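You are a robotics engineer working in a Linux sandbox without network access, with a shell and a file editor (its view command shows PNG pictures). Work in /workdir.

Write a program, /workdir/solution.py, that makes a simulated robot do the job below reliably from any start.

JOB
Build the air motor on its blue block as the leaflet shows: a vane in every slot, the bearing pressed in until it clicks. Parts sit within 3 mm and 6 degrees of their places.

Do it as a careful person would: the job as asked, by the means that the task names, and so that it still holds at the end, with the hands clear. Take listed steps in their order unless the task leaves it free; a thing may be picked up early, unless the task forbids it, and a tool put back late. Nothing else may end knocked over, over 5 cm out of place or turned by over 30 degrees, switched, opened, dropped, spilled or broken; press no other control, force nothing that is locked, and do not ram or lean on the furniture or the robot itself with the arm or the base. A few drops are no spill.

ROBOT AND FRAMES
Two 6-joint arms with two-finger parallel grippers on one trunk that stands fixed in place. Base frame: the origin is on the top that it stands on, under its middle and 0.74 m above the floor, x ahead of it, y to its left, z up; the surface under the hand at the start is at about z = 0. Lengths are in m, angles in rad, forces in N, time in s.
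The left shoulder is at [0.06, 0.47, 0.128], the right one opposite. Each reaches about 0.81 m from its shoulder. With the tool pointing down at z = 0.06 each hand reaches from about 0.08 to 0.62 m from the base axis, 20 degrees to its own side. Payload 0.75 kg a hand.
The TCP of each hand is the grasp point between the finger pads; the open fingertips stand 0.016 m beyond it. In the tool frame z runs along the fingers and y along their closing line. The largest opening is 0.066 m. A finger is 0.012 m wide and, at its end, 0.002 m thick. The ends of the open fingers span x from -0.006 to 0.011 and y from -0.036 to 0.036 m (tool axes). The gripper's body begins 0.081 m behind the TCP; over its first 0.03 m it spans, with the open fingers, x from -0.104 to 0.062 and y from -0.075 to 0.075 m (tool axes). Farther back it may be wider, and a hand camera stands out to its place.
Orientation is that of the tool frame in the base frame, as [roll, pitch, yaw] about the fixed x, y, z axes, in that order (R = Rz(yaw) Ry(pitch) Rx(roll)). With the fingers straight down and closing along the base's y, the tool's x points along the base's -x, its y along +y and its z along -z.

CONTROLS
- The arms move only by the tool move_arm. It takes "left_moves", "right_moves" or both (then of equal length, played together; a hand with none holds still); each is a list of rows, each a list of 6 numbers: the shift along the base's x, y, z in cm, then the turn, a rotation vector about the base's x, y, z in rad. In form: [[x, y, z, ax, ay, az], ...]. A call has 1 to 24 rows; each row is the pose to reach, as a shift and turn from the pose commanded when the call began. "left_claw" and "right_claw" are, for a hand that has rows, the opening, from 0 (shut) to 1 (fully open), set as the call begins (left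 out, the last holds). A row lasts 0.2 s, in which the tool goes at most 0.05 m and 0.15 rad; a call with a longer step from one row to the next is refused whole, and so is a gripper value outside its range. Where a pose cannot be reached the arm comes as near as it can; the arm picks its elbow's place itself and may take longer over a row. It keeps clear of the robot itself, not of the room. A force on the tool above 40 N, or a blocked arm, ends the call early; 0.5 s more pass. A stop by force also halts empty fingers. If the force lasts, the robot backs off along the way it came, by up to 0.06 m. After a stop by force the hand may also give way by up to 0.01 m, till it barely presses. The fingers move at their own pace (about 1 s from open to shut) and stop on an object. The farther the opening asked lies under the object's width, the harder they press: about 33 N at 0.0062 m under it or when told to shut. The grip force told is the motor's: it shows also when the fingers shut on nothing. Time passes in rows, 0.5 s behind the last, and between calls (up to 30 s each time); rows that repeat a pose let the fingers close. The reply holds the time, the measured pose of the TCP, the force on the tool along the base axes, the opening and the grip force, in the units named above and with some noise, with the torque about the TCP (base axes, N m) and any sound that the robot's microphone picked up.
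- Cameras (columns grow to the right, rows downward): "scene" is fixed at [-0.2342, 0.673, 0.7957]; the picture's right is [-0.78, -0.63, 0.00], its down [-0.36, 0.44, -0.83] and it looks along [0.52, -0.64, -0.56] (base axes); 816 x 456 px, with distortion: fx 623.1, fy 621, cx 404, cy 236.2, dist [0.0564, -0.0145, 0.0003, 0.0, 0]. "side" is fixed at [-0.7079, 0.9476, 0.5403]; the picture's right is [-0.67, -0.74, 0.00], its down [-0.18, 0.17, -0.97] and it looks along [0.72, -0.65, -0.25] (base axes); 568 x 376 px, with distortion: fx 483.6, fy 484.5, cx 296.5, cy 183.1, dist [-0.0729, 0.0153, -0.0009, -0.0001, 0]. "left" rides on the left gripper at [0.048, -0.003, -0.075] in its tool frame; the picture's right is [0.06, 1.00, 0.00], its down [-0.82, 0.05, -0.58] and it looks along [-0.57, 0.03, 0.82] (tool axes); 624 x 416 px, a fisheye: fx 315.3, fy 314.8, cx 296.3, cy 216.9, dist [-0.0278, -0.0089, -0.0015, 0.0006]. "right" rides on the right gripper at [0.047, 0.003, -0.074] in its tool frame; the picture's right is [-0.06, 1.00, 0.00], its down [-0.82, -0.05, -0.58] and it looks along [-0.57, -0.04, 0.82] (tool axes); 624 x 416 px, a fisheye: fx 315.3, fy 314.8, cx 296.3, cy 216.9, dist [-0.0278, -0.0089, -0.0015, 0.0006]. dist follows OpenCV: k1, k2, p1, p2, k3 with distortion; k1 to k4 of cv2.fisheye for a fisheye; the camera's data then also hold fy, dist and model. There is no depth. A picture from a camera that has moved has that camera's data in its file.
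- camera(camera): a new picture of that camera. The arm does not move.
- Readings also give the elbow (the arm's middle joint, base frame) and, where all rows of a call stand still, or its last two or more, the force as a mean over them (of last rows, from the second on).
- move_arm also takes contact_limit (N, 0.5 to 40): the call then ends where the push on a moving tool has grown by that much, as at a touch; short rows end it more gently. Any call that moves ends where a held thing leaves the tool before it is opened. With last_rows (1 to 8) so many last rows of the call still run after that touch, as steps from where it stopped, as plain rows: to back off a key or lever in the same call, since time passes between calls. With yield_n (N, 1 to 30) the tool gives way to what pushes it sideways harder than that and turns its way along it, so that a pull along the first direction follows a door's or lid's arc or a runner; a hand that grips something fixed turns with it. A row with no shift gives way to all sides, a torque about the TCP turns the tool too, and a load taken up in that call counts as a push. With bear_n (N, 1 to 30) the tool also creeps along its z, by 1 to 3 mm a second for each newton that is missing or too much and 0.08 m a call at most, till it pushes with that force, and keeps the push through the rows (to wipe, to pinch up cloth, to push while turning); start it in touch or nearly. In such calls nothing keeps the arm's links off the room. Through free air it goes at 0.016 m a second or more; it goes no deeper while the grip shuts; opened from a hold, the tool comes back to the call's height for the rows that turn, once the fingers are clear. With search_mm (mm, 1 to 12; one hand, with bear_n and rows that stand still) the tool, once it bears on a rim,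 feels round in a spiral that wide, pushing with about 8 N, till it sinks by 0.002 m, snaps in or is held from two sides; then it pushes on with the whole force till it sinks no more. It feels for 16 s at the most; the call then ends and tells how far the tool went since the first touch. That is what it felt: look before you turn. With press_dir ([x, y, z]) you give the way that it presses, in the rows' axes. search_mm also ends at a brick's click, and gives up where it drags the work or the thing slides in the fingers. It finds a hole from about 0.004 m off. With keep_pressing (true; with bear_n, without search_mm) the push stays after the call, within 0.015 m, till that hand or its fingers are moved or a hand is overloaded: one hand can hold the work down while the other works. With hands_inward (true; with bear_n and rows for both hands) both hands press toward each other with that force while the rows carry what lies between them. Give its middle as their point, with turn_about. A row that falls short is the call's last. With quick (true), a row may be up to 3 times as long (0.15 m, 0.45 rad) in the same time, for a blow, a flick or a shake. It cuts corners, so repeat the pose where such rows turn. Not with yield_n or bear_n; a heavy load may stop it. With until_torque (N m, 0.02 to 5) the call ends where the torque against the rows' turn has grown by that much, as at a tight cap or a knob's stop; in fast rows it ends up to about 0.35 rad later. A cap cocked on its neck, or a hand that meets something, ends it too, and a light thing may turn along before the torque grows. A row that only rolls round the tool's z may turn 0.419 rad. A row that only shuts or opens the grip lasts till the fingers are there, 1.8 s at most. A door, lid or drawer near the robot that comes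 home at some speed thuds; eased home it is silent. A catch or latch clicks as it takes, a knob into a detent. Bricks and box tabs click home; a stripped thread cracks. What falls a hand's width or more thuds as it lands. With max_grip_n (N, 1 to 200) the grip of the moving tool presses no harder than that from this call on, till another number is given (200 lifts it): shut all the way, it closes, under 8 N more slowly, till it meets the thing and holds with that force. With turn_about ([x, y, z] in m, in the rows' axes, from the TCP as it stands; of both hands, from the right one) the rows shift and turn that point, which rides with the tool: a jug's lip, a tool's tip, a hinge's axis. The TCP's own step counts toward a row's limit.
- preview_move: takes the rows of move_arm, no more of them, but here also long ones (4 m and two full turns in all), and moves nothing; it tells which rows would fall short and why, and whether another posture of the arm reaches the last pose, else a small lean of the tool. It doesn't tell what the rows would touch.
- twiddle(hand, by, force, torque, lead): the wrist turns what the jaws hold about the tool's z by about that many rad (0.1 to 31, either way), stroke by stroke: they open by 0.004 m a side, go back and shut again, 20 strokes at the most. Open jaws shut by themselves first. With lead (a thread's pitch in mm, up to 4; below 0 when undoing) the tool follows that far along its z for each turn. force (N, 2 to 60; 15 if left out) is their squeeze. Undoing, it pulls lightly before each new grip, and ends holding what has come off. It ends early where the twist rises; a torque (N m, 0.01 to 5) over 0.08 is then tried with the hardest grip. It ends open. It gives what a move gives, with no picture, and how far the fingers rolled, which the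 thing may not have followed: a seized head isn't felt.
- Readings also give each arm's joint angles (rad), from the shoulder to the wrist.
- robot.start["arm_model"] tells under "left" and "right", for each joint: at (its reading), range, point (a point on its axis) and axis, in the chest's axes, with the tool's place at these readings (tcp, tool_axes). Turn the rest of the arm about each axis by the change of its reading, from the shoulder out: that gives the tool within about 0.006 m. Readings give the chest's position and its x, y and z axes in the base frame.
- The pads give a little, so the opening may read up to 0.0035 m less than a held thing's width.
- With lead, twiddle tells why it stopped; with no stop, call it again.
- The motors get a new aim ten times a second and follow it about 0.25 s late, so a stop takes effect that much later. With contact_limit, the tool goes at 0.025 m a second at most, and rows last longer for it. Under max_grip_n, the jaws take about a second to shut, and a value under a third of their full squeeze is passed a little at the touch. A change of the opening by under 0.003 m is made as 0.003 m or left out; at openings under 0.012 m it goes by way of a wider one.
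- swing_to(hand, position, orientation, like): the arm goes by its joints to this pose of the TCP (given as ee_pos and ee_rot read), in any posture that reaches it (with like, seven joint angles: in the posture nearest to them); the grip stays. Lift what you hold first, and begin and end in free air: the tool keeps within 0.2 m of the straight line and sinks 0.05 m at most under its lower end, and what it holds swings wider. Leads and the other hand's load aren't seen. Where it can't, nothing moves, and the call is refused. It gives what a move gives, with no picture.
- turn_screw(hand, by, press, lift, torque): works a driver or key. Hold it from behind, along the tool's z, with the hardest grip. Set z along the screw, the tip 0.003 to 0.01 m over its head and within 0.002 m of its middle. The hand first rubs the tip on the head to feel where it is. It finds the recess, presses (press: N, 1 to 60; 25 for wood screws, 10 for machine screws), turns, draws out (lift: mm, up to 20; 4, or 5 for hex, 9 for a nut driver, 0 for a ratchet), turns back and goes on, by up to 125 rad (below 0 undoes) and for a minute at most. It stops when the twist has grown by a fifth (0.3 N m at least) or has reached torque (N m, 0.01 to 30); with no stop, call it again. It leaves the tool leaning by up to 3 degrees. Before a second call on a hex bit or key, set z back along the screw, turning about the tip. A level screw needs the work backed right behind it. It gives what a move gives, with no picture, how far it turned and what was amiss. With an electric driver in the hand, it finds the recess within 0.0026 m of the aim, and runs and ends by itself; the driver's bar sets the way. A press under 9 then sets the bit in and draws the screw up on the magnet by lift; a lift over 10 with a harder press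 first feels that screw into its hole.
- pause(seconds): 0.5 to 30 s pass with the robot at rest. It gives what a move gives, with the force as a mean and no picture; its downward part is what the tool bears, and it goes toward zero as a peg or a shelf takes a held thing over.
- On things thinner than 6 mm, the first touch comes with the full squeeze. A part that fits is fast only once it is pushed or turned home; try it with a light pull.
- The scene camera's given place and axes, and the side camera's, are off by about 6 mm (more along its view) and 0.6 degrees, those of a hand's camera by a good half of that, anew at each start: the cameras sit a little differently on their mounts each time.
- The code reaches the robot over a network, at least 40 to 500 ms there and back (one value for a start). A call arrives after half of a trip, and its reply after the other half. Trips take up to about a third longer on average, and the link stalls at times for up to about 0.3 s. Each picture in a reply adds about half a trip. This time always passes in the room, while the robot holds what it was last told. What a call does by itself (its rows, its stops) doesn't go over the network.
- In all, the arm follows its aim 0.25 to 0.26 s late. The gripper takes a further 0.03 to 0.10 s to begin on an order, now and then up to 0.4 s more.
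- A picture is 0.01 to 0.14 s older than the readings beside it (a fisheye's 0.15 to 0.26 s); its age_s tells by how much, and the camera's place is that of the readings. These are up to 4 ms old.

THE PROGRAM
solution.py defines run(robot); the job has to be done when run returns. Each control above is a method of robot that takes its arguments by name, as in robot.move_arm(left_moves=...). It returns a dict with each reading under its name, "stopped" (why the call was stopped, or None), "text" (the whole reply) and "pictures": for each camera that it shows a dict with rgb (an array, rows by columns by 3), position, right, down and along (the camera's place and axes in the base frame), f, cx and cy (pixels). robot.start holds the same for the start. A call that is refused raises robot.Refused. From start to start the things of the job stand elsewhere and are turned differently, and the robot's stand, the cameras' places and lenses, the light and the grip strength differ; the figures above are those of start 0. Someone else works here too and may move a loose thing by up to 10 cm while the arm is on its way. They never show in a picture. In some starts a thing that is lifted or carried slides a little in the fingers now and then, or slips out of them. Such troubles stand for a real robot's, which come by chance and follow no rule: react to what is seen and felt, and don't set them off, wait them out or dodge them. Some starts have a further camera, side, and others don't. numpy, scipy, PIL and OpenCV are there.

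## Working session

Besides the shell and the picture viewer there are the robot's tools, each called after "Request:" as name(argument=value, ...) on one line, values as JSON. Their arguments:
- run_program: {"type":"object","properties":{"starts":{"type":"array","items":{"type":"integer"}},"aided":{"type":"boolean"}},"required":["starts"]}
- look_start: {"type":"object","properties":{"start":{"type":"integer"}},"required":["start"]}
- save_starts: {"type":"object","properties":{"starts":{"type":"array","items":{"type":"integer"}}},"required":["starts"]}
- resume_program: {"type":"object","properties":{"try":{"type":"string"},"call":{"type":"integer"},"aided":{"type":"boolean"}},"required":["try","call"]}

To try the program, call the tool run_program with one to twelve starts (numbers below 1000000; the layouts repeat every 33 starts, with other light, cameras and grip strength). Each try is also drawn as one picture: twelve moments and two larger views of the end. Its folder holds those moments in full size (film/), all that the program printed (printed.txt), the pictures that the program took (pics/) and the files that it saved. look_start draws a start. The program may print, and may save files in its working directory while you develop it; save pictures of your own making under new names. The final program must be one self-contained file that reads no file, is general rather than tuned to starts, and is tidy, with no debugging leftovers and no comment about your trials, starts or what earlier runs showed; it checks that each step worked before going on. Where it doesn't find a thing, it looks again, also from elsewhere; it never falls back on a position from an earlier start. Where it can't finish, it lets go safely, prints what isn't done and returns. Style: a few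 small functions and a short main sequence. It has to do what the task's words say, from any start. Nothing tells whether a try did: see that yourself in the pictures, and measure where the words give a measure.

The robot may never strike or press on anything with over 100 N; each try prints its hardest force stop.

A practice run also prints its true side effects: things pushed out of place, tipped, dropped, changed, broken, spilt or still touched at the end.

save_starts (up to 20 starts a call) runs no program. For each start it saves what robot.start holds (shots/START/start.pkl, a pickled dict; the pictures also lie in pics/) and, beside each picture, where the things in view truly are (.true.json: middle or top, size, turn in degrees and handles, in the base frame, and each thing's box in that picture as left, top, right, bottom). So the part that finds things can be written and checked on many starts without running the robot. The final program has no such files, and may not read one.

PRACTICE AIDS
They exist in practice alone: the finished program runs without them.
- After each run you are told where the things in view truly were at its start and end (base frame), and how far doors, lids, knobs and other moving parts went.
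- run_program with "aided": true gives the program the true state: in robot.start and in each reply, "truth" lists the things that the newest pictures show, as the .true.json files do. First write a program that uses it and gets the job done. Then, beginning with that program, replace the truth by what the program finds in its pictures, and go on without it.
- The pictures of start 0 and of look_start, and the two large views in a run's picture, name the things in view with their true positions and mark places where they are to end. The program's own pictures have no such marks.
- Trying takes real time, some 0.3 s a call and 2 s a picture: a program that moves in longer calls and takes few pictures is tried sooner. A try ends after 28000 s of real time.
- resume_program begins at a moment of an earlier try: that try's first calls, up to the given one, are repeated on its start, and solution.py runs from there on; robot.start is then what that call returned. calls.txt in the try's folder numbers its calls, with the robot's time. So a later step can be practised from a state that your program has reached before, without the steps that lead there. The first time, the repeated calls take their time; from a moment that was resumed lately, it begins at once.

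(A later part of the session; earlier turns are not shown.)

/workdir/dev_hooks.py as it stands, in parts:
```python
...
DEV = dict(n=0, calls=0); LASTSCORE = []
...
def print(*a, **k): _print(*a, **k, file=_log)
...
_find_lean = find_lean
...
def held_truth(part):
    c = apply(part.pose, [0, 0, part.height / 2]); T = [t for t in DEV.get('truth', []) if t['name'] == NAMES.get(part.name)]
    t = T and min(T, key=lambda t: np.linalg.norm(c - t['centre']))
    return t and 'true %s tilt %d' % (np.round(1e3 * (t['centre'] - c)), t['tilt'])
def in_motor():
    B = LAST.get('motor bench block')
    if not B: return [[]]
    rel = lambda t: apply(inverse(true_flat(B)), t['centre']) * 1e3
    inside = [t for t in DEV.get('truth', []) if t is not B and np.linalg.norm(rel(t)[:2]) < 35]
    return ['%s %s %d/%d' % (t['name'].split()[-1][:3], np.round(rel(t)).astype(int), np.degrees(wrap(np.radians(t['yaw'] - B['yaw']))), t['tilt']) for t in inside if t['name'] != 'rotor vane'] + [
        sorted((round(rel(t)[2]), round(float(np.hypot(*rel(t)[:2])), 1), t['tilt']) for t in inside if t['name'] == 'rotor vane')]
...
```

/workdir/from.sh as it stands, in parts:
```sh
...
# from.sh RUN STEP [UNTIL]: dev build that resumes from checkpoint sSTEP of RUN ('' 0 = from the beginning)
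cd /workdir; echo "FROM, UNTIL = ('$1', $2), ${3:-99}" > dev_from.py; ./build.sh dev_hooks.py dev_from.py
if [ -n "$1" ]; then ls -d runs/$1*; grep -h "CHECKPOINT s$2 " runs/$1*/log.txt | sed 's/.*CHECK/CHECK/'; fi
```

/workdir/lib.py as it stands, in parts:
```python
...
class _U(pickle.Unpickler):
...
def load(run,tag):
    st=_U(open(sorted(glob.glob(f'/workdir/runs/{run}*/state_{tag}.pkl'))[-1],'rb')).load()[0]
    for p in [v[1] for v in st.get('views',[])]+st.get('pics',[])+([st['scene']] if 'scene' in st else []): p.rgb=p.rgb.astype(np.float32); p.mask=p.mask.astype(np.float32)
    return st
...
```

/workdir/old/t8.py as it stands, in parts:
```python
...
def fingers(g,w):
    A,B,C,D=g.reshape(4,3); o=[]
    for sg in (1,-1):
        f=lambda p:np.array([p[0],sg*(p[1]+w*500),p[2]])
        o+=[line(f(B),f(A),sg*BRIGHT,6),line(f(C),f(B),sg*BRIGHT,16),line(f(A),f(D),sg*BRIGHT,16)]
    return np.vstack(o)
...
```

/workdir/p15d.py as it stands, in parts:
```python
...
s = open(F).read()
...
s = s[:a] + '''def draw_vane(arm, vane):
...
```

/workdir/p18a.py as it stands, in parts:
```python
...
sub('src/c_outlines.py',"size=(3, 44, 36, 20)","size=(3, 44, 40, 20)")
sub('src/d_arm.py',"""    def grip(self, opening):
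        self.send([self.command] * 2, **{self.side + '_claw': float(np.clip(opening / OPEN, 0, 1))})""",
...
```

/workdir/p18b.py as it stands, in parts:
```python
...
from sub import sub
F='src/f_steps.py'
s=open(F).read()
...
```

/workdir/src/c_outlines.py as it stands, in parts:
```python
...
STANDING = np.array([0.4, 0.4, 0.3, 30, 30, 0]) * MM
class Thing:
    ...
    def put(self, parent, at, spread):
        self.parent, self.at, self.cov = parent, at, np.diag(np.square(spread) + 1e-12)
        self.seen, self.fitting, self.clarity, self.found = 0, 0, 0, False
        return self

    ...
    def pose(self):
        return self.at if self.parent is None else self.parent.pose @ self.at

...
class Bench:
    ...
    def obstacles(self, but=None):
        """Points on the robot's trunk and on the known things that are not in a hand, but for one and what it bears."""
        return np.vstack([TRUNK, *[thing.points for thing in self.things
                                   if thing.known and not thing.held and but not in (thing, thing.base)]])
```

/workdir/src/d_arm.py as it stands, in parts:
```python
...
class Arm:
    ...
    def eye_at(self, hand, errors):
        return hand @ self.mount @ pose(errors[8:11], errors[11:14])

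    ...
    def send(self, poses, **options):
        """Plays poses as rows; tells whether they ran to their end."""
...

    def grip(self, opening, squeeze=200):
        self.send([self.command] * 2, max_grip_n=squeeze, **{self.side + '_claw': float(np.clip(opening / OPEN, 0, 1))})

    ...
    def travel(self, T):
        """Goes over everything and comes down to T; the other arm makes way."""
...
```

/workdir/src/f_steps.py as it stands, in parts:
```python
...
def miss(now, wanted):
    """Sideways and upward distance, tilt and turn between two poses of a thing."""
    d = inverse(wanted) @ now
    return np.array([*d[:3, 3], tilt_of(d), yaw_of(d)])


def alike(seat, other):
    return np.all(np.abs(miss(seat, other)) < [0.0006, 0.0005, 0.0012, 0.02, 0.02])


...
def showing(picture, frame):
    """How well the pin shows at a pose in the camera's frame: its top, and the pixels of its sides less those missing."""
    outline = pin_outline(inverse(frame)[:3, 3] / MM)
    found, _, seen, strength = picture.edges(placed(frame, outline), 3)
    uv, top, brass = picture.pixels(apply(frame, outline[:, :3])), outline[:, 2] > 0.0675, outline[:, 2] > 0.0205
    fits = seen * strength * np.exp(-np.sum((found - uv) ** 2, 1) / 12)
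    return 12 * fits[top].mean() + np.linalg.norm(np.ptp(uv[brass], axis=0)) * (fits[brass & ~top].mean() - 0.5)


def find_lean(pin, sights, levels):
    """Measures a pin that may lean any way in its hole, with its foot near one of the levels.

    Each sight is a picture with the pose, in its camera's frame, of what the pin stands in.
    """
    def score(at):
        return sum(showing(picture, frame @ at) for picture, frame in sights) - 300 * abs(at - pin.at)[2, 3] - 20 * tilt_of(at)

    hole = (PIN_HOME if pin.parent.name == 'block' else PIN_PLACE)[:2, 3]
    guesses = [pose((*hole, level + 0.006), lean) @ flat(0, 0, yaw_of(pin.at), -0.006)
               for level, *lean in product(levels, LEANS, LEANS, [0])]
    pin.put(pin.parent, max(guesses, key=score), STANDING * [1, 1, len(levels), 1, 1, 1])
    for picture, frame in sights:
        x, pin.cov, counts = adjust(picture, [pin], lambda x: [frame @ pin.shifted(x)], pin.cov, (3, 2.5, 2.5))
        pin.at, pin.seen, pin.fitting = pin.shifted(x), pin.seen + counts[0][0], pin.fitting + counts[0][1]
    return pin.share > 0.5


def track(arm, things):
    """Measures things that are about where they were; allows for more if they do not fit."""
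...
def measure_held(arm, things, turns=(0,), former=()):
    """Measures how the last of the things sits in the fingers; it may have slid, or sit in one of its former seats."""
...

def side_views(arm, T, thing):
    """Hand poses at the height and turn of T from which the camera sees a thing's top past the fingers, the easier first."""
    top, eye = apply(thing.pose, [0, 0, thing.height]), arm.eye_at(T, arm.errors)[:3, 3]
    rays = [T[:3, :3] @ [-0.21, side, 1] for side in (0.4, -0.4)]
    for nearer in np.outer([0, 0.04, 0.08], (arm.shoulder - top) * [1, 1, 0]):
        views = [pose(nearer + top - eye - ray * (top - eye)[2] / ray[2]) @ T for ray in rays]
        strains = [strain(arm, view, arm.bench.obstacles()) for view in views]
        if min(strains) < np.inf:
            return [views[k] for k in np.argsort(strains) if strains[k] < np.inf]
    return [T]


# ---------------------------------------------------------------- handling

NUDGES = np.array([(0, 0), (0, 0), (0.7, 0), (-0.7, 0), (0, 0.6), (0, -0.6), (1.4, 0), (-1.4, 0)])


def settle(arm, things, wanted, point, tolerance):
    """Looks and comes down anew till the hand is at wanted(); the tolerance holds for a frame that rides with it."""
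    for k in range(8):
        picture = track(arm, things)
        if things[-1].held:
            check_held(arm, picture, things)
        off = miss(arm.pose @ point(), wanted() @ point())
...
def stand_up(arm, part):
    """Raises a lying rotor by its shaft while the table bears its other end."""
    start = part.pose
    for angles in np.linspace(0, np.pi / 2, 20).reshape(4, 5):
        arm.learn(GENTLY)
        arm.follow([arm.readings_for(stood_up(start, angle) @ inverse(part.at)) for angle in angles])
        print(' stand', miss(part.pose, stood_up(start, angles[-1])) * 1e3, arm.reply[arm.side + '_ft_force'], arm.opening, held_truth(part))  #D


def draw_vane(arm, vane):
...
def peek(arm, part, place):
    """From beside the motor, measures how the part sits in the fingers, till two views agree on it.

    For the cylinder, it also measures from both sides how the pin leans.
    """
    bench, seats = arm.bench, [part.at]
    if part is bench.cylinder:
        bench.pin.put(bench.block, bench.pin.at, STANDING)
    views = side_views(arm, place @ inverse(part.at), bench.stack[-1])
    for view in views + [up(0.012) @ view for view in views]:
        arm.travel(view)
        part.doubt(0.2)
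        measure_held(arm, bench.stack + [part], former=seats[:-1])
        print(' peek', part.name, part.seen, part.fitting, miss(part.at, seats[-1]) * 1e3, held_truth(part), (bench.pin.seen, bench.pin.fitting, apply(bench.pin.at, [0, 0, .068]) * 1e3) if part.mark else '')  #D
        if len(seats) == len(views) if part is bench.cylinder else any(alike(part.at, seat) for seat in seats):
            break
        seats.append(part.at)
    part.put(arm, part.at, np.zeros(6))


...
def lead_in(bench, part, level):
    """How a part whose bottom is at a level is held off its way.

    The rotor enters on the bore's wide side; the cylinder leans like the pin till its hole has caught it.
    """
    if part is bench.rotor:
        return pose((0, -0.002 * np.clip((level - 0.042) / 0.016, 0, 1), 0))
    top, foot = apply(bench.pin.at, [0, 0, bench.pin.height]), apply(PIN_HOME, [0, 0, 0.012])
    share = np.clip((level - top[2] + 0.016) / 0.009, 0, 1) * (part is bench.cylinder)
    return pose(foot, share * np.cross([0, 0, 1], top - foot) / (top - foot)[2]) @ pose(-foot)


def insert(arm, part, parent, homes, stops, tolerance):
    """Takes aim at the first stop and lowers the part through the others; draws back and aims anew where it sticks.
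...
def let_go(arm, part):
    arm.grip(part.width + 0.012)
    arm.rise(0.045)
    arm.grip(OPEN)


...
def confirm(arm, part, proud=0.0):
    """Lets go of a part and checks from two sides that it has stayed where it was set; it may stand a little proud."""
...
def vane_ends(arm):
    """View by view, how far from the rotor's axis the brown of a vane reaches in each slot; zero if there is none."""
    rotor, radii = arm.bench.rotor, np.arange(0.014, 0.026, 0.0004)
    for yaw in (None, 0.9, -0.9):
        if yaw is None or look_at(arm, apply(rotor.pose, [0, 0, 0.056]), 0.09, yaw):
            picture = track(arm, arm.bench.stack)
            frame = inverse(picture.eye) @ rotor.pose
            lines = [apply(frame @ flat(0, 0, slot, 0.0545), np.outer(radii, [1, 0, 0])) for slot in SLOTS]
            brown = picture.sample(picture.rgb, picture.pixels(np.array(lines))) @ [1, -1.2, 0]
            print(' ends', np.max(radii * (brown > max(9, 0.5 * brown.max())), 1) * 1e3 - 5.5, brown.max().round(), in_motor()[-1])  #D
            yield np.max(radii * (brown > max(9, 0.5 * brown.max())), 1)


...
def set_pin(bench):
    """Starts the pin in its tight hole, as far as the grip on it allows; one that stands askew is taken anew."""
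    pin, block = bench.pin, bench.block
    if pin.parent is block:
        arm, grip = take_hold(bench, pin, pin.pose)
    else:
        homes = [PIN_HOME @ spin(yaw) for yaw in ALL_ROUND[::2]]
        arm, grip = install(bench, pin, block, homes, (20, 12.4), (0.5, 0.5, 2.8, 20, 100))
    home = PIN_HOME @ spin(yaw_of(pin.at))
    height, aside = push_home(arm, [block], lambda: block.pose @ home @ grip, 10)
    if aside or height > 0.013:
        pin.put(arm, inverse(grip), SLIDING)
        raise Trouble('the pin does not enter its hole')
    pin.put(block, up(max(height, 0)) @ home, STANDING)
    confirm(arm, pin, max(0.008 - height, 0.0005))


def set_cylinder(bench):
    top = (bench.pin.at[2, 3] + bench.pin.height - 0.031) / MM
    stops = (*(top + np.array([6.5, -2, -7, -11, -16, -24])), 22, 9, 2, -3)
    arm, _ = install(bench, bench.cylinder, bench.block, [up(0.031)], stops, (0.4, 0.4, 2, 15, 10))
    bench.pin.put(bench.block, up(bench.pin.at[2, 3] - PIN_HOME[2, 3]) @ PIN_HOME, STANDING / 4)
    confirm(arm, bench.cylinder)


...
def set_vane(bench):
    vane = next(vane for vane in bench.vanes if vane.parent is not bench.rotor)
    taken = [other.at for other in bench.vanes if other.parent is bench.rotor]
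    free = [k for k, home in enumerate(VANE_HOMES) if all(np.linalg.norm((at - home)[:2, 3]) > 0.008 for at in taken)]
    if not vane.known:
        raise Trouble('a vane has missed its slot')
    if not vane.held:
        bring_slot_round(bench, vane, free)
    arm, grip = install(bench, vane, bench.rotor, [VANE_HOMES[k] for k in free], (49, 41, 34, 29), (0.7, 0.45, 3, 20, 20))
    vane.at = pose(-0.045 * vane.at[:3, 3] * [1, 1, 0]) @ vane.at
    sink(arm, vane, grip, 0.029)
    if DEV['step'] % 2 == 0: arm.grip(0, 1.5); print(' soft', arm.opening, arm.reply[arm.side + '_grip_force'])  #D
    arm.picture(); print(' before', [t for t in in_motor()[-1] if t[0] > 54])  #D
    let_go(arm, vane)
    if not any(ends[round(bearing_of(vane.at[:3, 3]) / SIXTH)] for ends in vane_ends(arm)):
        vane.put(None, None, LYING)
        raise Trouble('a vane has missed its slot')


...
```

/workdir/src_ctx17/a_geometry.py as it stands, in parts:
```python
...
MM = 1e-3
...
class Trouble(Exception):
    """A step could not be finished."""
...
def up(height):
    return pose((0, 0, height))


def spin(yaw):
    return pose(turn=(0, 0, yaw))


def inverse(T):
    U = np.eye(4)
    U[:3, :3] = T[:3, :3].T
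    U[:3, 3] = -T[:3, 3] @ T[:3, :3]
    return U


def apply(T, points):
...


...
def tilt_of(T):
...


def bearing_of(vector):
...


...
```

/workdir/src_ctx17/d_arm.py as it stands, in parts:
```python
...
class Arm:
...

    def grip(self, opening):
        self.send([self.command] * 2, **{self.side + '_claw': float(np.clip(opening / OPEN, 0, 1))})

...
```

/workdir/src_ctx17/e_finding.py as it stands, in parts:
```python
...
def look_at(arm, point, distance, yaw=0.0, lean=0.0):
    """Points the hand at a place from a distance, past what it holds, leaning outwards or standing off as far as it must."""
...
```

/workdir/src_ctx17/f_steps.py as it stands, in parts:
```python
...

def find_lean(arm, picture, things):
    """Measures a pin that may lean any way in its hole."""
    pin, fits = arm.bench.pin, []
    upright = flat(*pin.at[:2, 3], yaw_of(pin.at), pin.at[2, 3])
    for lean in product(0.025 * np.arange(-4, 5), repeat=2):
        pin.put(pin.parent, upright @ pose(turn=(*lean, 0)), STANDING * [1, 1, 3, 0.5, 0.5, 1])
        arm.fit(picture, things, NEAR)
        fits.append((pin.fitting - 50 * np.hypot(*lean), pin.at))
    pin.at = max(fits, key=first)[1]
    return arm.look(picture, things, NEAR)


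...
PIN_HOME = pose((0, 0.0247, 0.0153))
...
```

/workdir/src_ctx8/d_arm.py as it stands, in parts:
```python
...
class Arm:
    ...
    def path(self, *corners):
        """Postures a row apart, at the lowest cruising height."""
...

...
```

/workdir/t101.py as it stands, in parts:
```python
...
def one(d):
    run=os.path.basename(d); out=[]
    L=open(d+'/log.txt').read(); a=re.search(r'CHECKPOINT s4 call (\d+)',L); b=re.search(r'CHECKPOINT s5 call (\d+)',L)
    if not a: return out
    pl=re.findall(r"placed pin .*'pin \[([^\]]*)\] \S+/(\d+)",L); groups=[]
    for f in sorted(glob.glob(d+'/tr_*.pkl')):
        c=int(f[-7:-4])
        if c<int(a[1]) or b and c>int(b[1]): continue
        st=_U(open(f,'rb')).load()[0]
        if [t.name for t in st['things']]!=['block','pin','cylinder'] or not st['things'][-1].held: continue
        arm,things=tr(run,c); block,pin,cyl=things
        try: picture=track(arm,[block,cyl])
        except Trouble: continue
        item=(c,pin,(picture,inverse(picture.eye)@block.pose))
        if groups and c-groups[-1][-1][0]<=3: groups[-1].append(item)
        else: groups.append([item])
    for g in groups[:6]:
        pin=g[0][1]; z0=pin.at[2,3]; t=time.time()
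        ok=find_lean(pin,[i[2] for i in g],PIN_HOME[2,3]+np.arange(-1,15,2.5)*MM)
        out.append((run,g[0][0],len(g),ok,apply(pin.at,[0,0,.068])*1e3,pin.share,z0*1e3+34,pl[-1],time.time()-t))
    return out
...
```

```bash
cd /workdir; cp -r src src_ctx18; cat > p19a.py <<'E'
import sys; sys.path.insert(0,'.'); from sub import sub
F='src/f_steps.py'
sub(F,'''    return 12 * fits[top].mean() + np.linalg.norm(np.ptp(uv[brass], axis=0)) * (fits[brass & ~top].mean() - 0.5)
''','''    return 8 * fits[top].mean() + np.linalg.norm(np.ptp(uv[brass], axis=0)) * (fits[brass].mean() - 0.5)
''')
sub(F,'''        return sum(showing(picture, frame @ at) for picture, frame in sights) - 300 * abs(at - pin.at)[2, 3] - 20 * tilt_of(at)
''','''        unlikely = 300 * abs(at - pin.at)[2, 3] + 20 * tilt_of(at)
        return sum(showing(picture, frame @ at) for picture, frame in sights) - unlikely
''')
a=open(F).read(); i=a.index('def side_views'); j=a.index('# ---------------------------------------------------------------- handling')
open(F,'w').write(a[:i]+'''def side_views(arm, T, thing):
    """Up to two hand poses at the height and turn of T from which the camera sees a thing's top past the fingers."""
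    top, eye, options = apply(thing.pose, [0, 0, thing.height]), arm.eye_at(T, arm.errors)[:3, 3], []
    inward, cost = (arm.shoulder - top) * [0.04, 0.04, 0], partial(strain, arm, obstacles=arm.bench.obstacles())
    for side in (0.4, -0.4, 0.8, -0.8):
        ray = T[:3, :3] @ [-0.21, side, 1]
        views = [pose(k * inward + top - eye - ray * (top - eye)[2] / ray[2]) @ T for k in range(3)]
        options.append(min([(cost(view) + 50 * k + 400 * abs(side), view) for k, view in enumerate(views)], key=first))
    return [view for total, view in sorted(options, key=first)[:2] if total < np.inf] or [T]


def sight_pin(arm, T):
    """Measures from two sides of a hand pose how high the pin stands in the block and how it leans."""
    bench, sights = arm.bench, []
    for view in side_views(arm, T, bench.pin)[::-1]:
        arm.travel(view)
        picture = track(arm, [bench.block, *bench.carried])
        sights.append((picture, inverse(picture.eye) @ bench.block.pose))
    if not find_lean(bench.pin, sights, PIN_HOME[2, 3] + np.arange(-1, 15, 2.5) * MM):
        raise Trouble('the pin cannot be seen')


'''+a[j:])
sub(F,'''    """From beside the motor, measures how the part sits in the fingers, till two views agree on it.

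    For the cylinder, it also measures from both sides how the pin leans.
    """
    bench, seats = arm.bench, [part.at]
    if part is bench.cylinder:
        bench.pin.put(bench.block, bench.pin.at, STANDING)
    views = side_views(arm, place @ inverse(part.at), bench.stack[-1])
''','''    """From beside the motor, measures how the part sits in the fingers, till two views agree on it."""
    bench, seats, things = arm.bench, [part.at], arm.bench.stack + [part]
    if part is bench.cylinder:
        sight_pin(arm, place @ inverse(part.at))
        things.remove(bench.pin)
    views = side_views(arm, place @ inverse(part.at), bench.stack[-1])
''')
sub(F,'''measure_held(arm, bench.stack + [part], former''','''measure_held(arm, things, former''')
sub(F,''', held_truth(part), (bench.pin.seen, bench.pin.fitting, apply(bench.pin.at, [0, 0, .068]) * 1e3) if part.mark else '')  #D
        if len(seats) == len(views) if part is bench.cylinder else any(alike(part.at, seat) for seat in seats):
''',''', held_truth(part))  #D
        if any(alike(part.at, seat) for seat in seats):
''')
sub(F,'''(level - top[2] + 0.016) / 0.009''','''(level - top[2] + 0.018) / 0.009''')
sub(F,'''[6.5, -2, -7, -11, -16, -24]''','''[6, -1.5, -5, -9, -13, -18, -26]''')
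sub(F,'''    pin.put(block, up(max(height, 0)) @ home, STANDING)
    confirm(arm, pin, max(0.008 - height, 0.0005))
''','''    bench.stack = [block, pin.put(block, up(max(height, 0) + 0.002) @ home, STANDING)]
    let_go(arm, pin)
    sight_pin(arm, up(0.03) @ arm.pose)
    print(' placed', pin.name, miss(pin.at, home) * 1e3, round(height * 1e3, 1), in_motor())  #D
    if np.any(miss(pin.at, home)[2:4] > [0.013, 0.09]):
        raise Trouble('the pin does not sit in its hole')
''')
sub(F,'''    """View by view, how far from the rotor's axis the brown of a vane reaches in each slot; zero if there is none."""
    rotor, radii = arm.bench.rotor, np.arange(0.014, 0.026, 0.0004)
    for yaw in (None, 0.9, -0.9):
        if yaw is None or look_at(arm, apply(rotor.pose, [0, 0, 0.056]), 0.09, yaw):
''','''    """View by view, how far from the rotor's axis the brown of a vane reaches in each slot; zero if none shows.

    The first view is from where the hand is, and the others are from both sides, as the shaft may hide a slot.
    """
    rotor, radii = arm.bench.rotor, np.arange(0.014, 0.026, 0.0004)
    face = apply(rotor.pose, [0, 0, 0.056])
    aside = apply(spin(bearing_of(face - arm.shoulder)), [0, -0.05, 0])
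    for side in (0, 1, -1):
        if not side or look_at(arm, face + side * aside, 0.09, 1.4 * side):
''')
sub(F,'''    vane = next(vane for vane in bench.vanes if vane.parent is not bench.rotor)
''','''    vane = next((vane for vane in bench.vanes if vane.parent is not bench.rotor), None)
    if vane is None:
        return
''')
sub('dev_hooks.py','''def find_lean(arm, picture, things):
    DEV['quiet'] = True
    try: r = _find_lean(arm, picture, things)
    finally: DEV['quiet'] = False
    print(' wide lean', r, apply(arm.bench.pin.at, [0, 0, .068]) * 1e3, [(t.seen, t.fitting) for t in things])
''','''def find_lean(pin, sights, levels):
    r = _find_lean(pin, sights, levels)
    print(' lean', r, len(sights), apply(pin.at, [0, 0, .068]) * 1e3 - [0, 0, 34], round(tilt_of(pin.at), 3), (pin.seen, pin.fitting), [m for m in in_motor() if 'pin' in m])
''')
E
python p19a.py; sed -i "s/if \[t.name for t in st\['things'\]\]!=/if [t.name for t in st['things']]!=/" t101.py; time python t101.py 080 081 082 084 087 | cut -c1-220
```

```text
231 true (' 0 26 54', '3') was 58.6 v2 [ 1.9 27.8 55.5] 0.76 | v2 [ 2.  30.7 55. ] 0.81 | v2 [ 1.9 30.7 55.1] 0.80 | v2 [ 1.1 29.8 54.8] 0.80 | v2 [ 2.7 31.5 54.3] 0.77
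232 true ('-1 25 54', '1') was 54.8 v1 [ 0.3 25.8 55.6] 0.74
233 true ('-1 24 50', '1') was 52.2 v2 [-0.2 25.  51.6] 0.80
234 true (' 1 25 57', '2') was 57.4 v2 [ 1.4 26.4 58.7] 0.77 | v2 [ 0.7 26.1 58.8] 0.88
235 true (' 1 26 56', '2') was 58.1 v2 [ 2.1 25.4 58.8] 0.86
256 true (' 0 25 56', '1') was 56.7 v2 [-2.1 24.8 56.8] 0.78 | v2 [-2.  24.7 56.6] 0.79
238 true (' 0 26 52', '3') was 56.8 v2 [ 0.2 28.  53. ] 0.81 | v2 [ 0.3 26.8 52.8] 0.77
239 true (' 0 25 56', '1') was 57.2 v2 [-0.4 26.1 58. ] 0.81
241 true (' 1 25 56', '1') was 56.3 v1 [-0.1 24.7 58.9] 0.83
242 true (' 1 26 56', '2') was 57.0 v2 [ 1.1 26.1 57.7] 0.83
244 true ('-1 26 56', '2') was 56.9 v1 [-0.6 26.9 59.3] 0.85
245 true (' 1 25 49', '2') was 49.5 v2 [-0.  26.4 50.6] 0.76
250 true (' 0 25 48', '1') was 52.5 v1 [-0.1 26.1 48. ] 0.77
252 true ('-1 25 56', '2') was 57.3 v2 [-2.3 23.8 57.3] 0.84
253 true ('-1 24 54', '1') was 54.8 v2 [ 0.8 24.2 57.2] 0.75
254 true (' 0 25 54', '1') was 55.0 v1 [-1.1 24.8 55.6] 0.77
262 true (' 0 24 56', '1') was 58.0 v2 [-0.9 23.7 57. ] 0.88
275 true (' 0 25 54', '1') was 59.9 v2 [-1.5 25.6 55.2] 0.82 | v2 [-2.1 23.4 55.2] 0.83 | v2 [-3.7 25.9 50.4] 0.77 | v2 [-2.9 26.5 48.1] 0.71 | v2 [-2.5 27.  48.1] 0.76 | v2 [-1.9 26.8 47.2] 0.77
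276 true (' 0 26 56', '3') was 56.9 v2 [-0.7 27.4 57.4] 0.85 | v2 [-1.9 28.2 57.3] 0.91
277 true (' 0 24 53', '0') was 53.6 v1 [-0.  23.6 54.9] 0.73
278 true (' 1 26 56', '2') was 56.7 v2 [-0.3 27.1 57. ] 0.84 | v2 [-0.3 27.1 57.1] 0.85
279 true (' 0 26 56', '3') was 59.2 v2 [ 1.9 26.9 57.8] 0.71
280 true ('-1 26 56', '2') was 57.1 v2 [-0.7 27.2 57.4] 0.86
281 true ('-1 25 56', '2') was 58.0 v2 [-2.9 25.3 57.2] 0.80
286 true (' 0 24 56', '0') was 57.2 v2 [ 0.5 24.5 58. ] 0.86 | v2 [ 0.5 24.6 57.8] 0.87
287 true ('-1 26 56', '2') was 58.6 v1 [-2.4 25.9 60.5] 0.85 | v1 [-4.6 29.8 52.2] 0.79 | v1 [-7.1 32.5 51.1] 0.74 | v1 [-2.9 33.4 50.2] 0.79 | v1 [-2.7 34.9 50.1] 0.82 | v1 [-4.6 34.9 52.6] 0.74
289 true (' 0 25 52', '1') was 52.9 v2 [-1.8 24.2 52.6] 0.80 | v2 [-4.  23.2 52.5] 0.82
291 true ('-1 25 56', '1') was 56.6 v1 [-1.3 24.5 57.5] 0.82
293 true (' 1 24 48', '0') was 49.1 v2 [ 0.2 24.4 49.1] 0.74 | v2 [ 0.7 23.6 48.9] 0.75
295 true (' 0 25 50', '3') was 58.1 v2 [-0.2 27.5 51. ] 0.80 | v2 [-3.6 25.7 50.8] 0.76 | v2 [-2.6 22.7 50.3] 0.82 | v2 [ 2.1 22.9 50.4] 0.81 | v1 [-2.4 29.  53.3] 0.86 | v2 [-2.1 27.2 49.3] 0.84
57 old [0.02 0.38 0.83 2.71 8.13] new [0.2  0.43 1.   1.76 3.24] share 0.696969696969697 t 4.673441171646118
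real	2m57.742s
user	5m39.216s
sys	0m0.860s
```

```bash
cd /workdir; cat > t103.py <<'E'
import glob,re,sys,numpy as np
R={0:[],1:[]}
for d in sorted(sum([glob.glob('runs/'+a+'*') for a in sys.argv[1:]],[])):
    L=open(d+'/log.txt').read(); prev=[]
    for st in L.split('STEP ')[1:]:
        if not st.startswith('set_vane'): continue
        e=re.findall(r' ends .*(\[\(.*\)\])',st); ry=re.findall(r' rotor yaw .*(\[\(.*\)\])\]',st); s=re.findall(r' sunk \[([^\]]*)\] (\S+) (\S+)',st)
        if not e or not s: continue
        now=[r for z,r,t in eval(e[0]) if z<54]
        if ry: prev=[r for z,r,t in eval(ry[-1]) if z<54]
        if len(now)==len(prev)+1: R[' soft ' in st].append((round(sum(now)-sum(prev),1),int(s[-1][2])))
        prev=now
for k in R: 
    r=np.array(R[k]); print('soft' if k else 'normal',len(r),r[:,0].mean().round(2),r[:,0].std().round(2),sorted(r[:,0].tolist()))
E
python t103.py 087
```

```text
normal 30 14.29 0.93 [13.0, 13.1, 13.3, 13.3, 13.3, 13.4, 13.6, 13.6, 13.7, 13.9, 13.9, 14.0, 14.0, 14.1, 14.1, 14.1, 14.2, 14.2, 14.3, 14.4, 14.4, 14.6, 14.6, 15.0, 15.1, 15.2, 15.2, 15.6, 16.6, 17.0]
soft 31 14.76 1.35 [12.5, 12.6, 13.6, 13.6, 13.6, 13.7, 13.9, 13.9, 13.9, 13.9, 14.0, 14.1, 14.2, 14.2, 14.3, 14.6, 14.8, 14.9, 14.9, 14.9, 15.0, 15.1, 15.3, 15.7, 16.0, 16.1, 16.1, 16.1, 16.1, 16.3, 19.7]
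```

```bash
cd /workdir; cat > p19b.py <<'E'
import sys; sys.path.insert(0,'.'); from sub import sub
sub('src/f_steps.py','''    if DEV['step'] % 2 == 0: arm.grip(0, 1.5); print(' soft', arm.opening, arm.reply[arm.side + '_grip_force'])  #D
    arm.picture(); print(' before', [t for t in in_motor()[-1] if t[0] > 54])  #D
''','')
sub('src/d_arm.py','''    def grip(self, opening, squeeze=200):
        self.send([self.command] * 2, max_grip_n=squeeze, **''','''    def grip(self, opening):
        self.send([self.command] * 2, **''')
E
python p19b.py; cat > t104.py <<'E'
from lib import *
from lib import _U
import os
n={}
for d in sorted(glob.glob('runs/08[0-7]*')):
    if not os.path.exists(d+'/log.txt'): continue
    for f in sorted(glob.glob(d+'/tr_*.pkl')):
        st=_U(open(f,'rb')).load()[0]
        if [t.name for t in st['things']] in (['block','pin','cylinder'],['block','pin']) and not st['things'][1].held:
            arm=st['arm']; k=len(st['things'])
            if (d,k) in n: continue
            T=arm.pose if k==3 else up(.03)@arm.pose
            V=side_views(arm,T,arm.bench.pin); top=apply(arm.bench.pin.pose,[0,0,.068]); r=[arm.eye_at(v,arm.errors)[:3,3]-top for v in V]; r=[x/np.linalg.norm(x) for x in r]
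            n[d,k]=round(np.degrees(np.arccos(min(r[0]@r[-1],1))))
            if k==3: break
for k in (2,3): print(k,sorted(v for (d,kk),v in n.items() if kk==k))
E
python t104.py; ./from.sh '' 0
```

```text
2 [24, 24, 24, 25, 25, 34, 34, 35, 35, 35, 35, 35, 35, 37, 37, 39, 39, 43, 43, 43, 43, 43, 43, 43, 43, 43, 43, 43, 43, 43, 43, 43, 43, 43, 43, 43, 43, 43, 43, 43, 43, 43, 43, 43, 43, 43, 43, 43, 43, 43, 43, 43, 43, 43, 43, 43, 43, 43]
3 [17, 17, 17, 17, 17, 17, 17, 17, 28, 29, 36, 37, 38, 43, 43, 43, 43, 43, 43, 43, 43, 43, 43, 43, 43, 43, 43, 43, 43, 43, 43, 43, 43, 43, 43, 43, 43, 43, 43, 43, 43, 43, 43, 43, 43, 43, 43, 43, 43, 43, 43, 43, 43, 43, 43, 43, 43]
```

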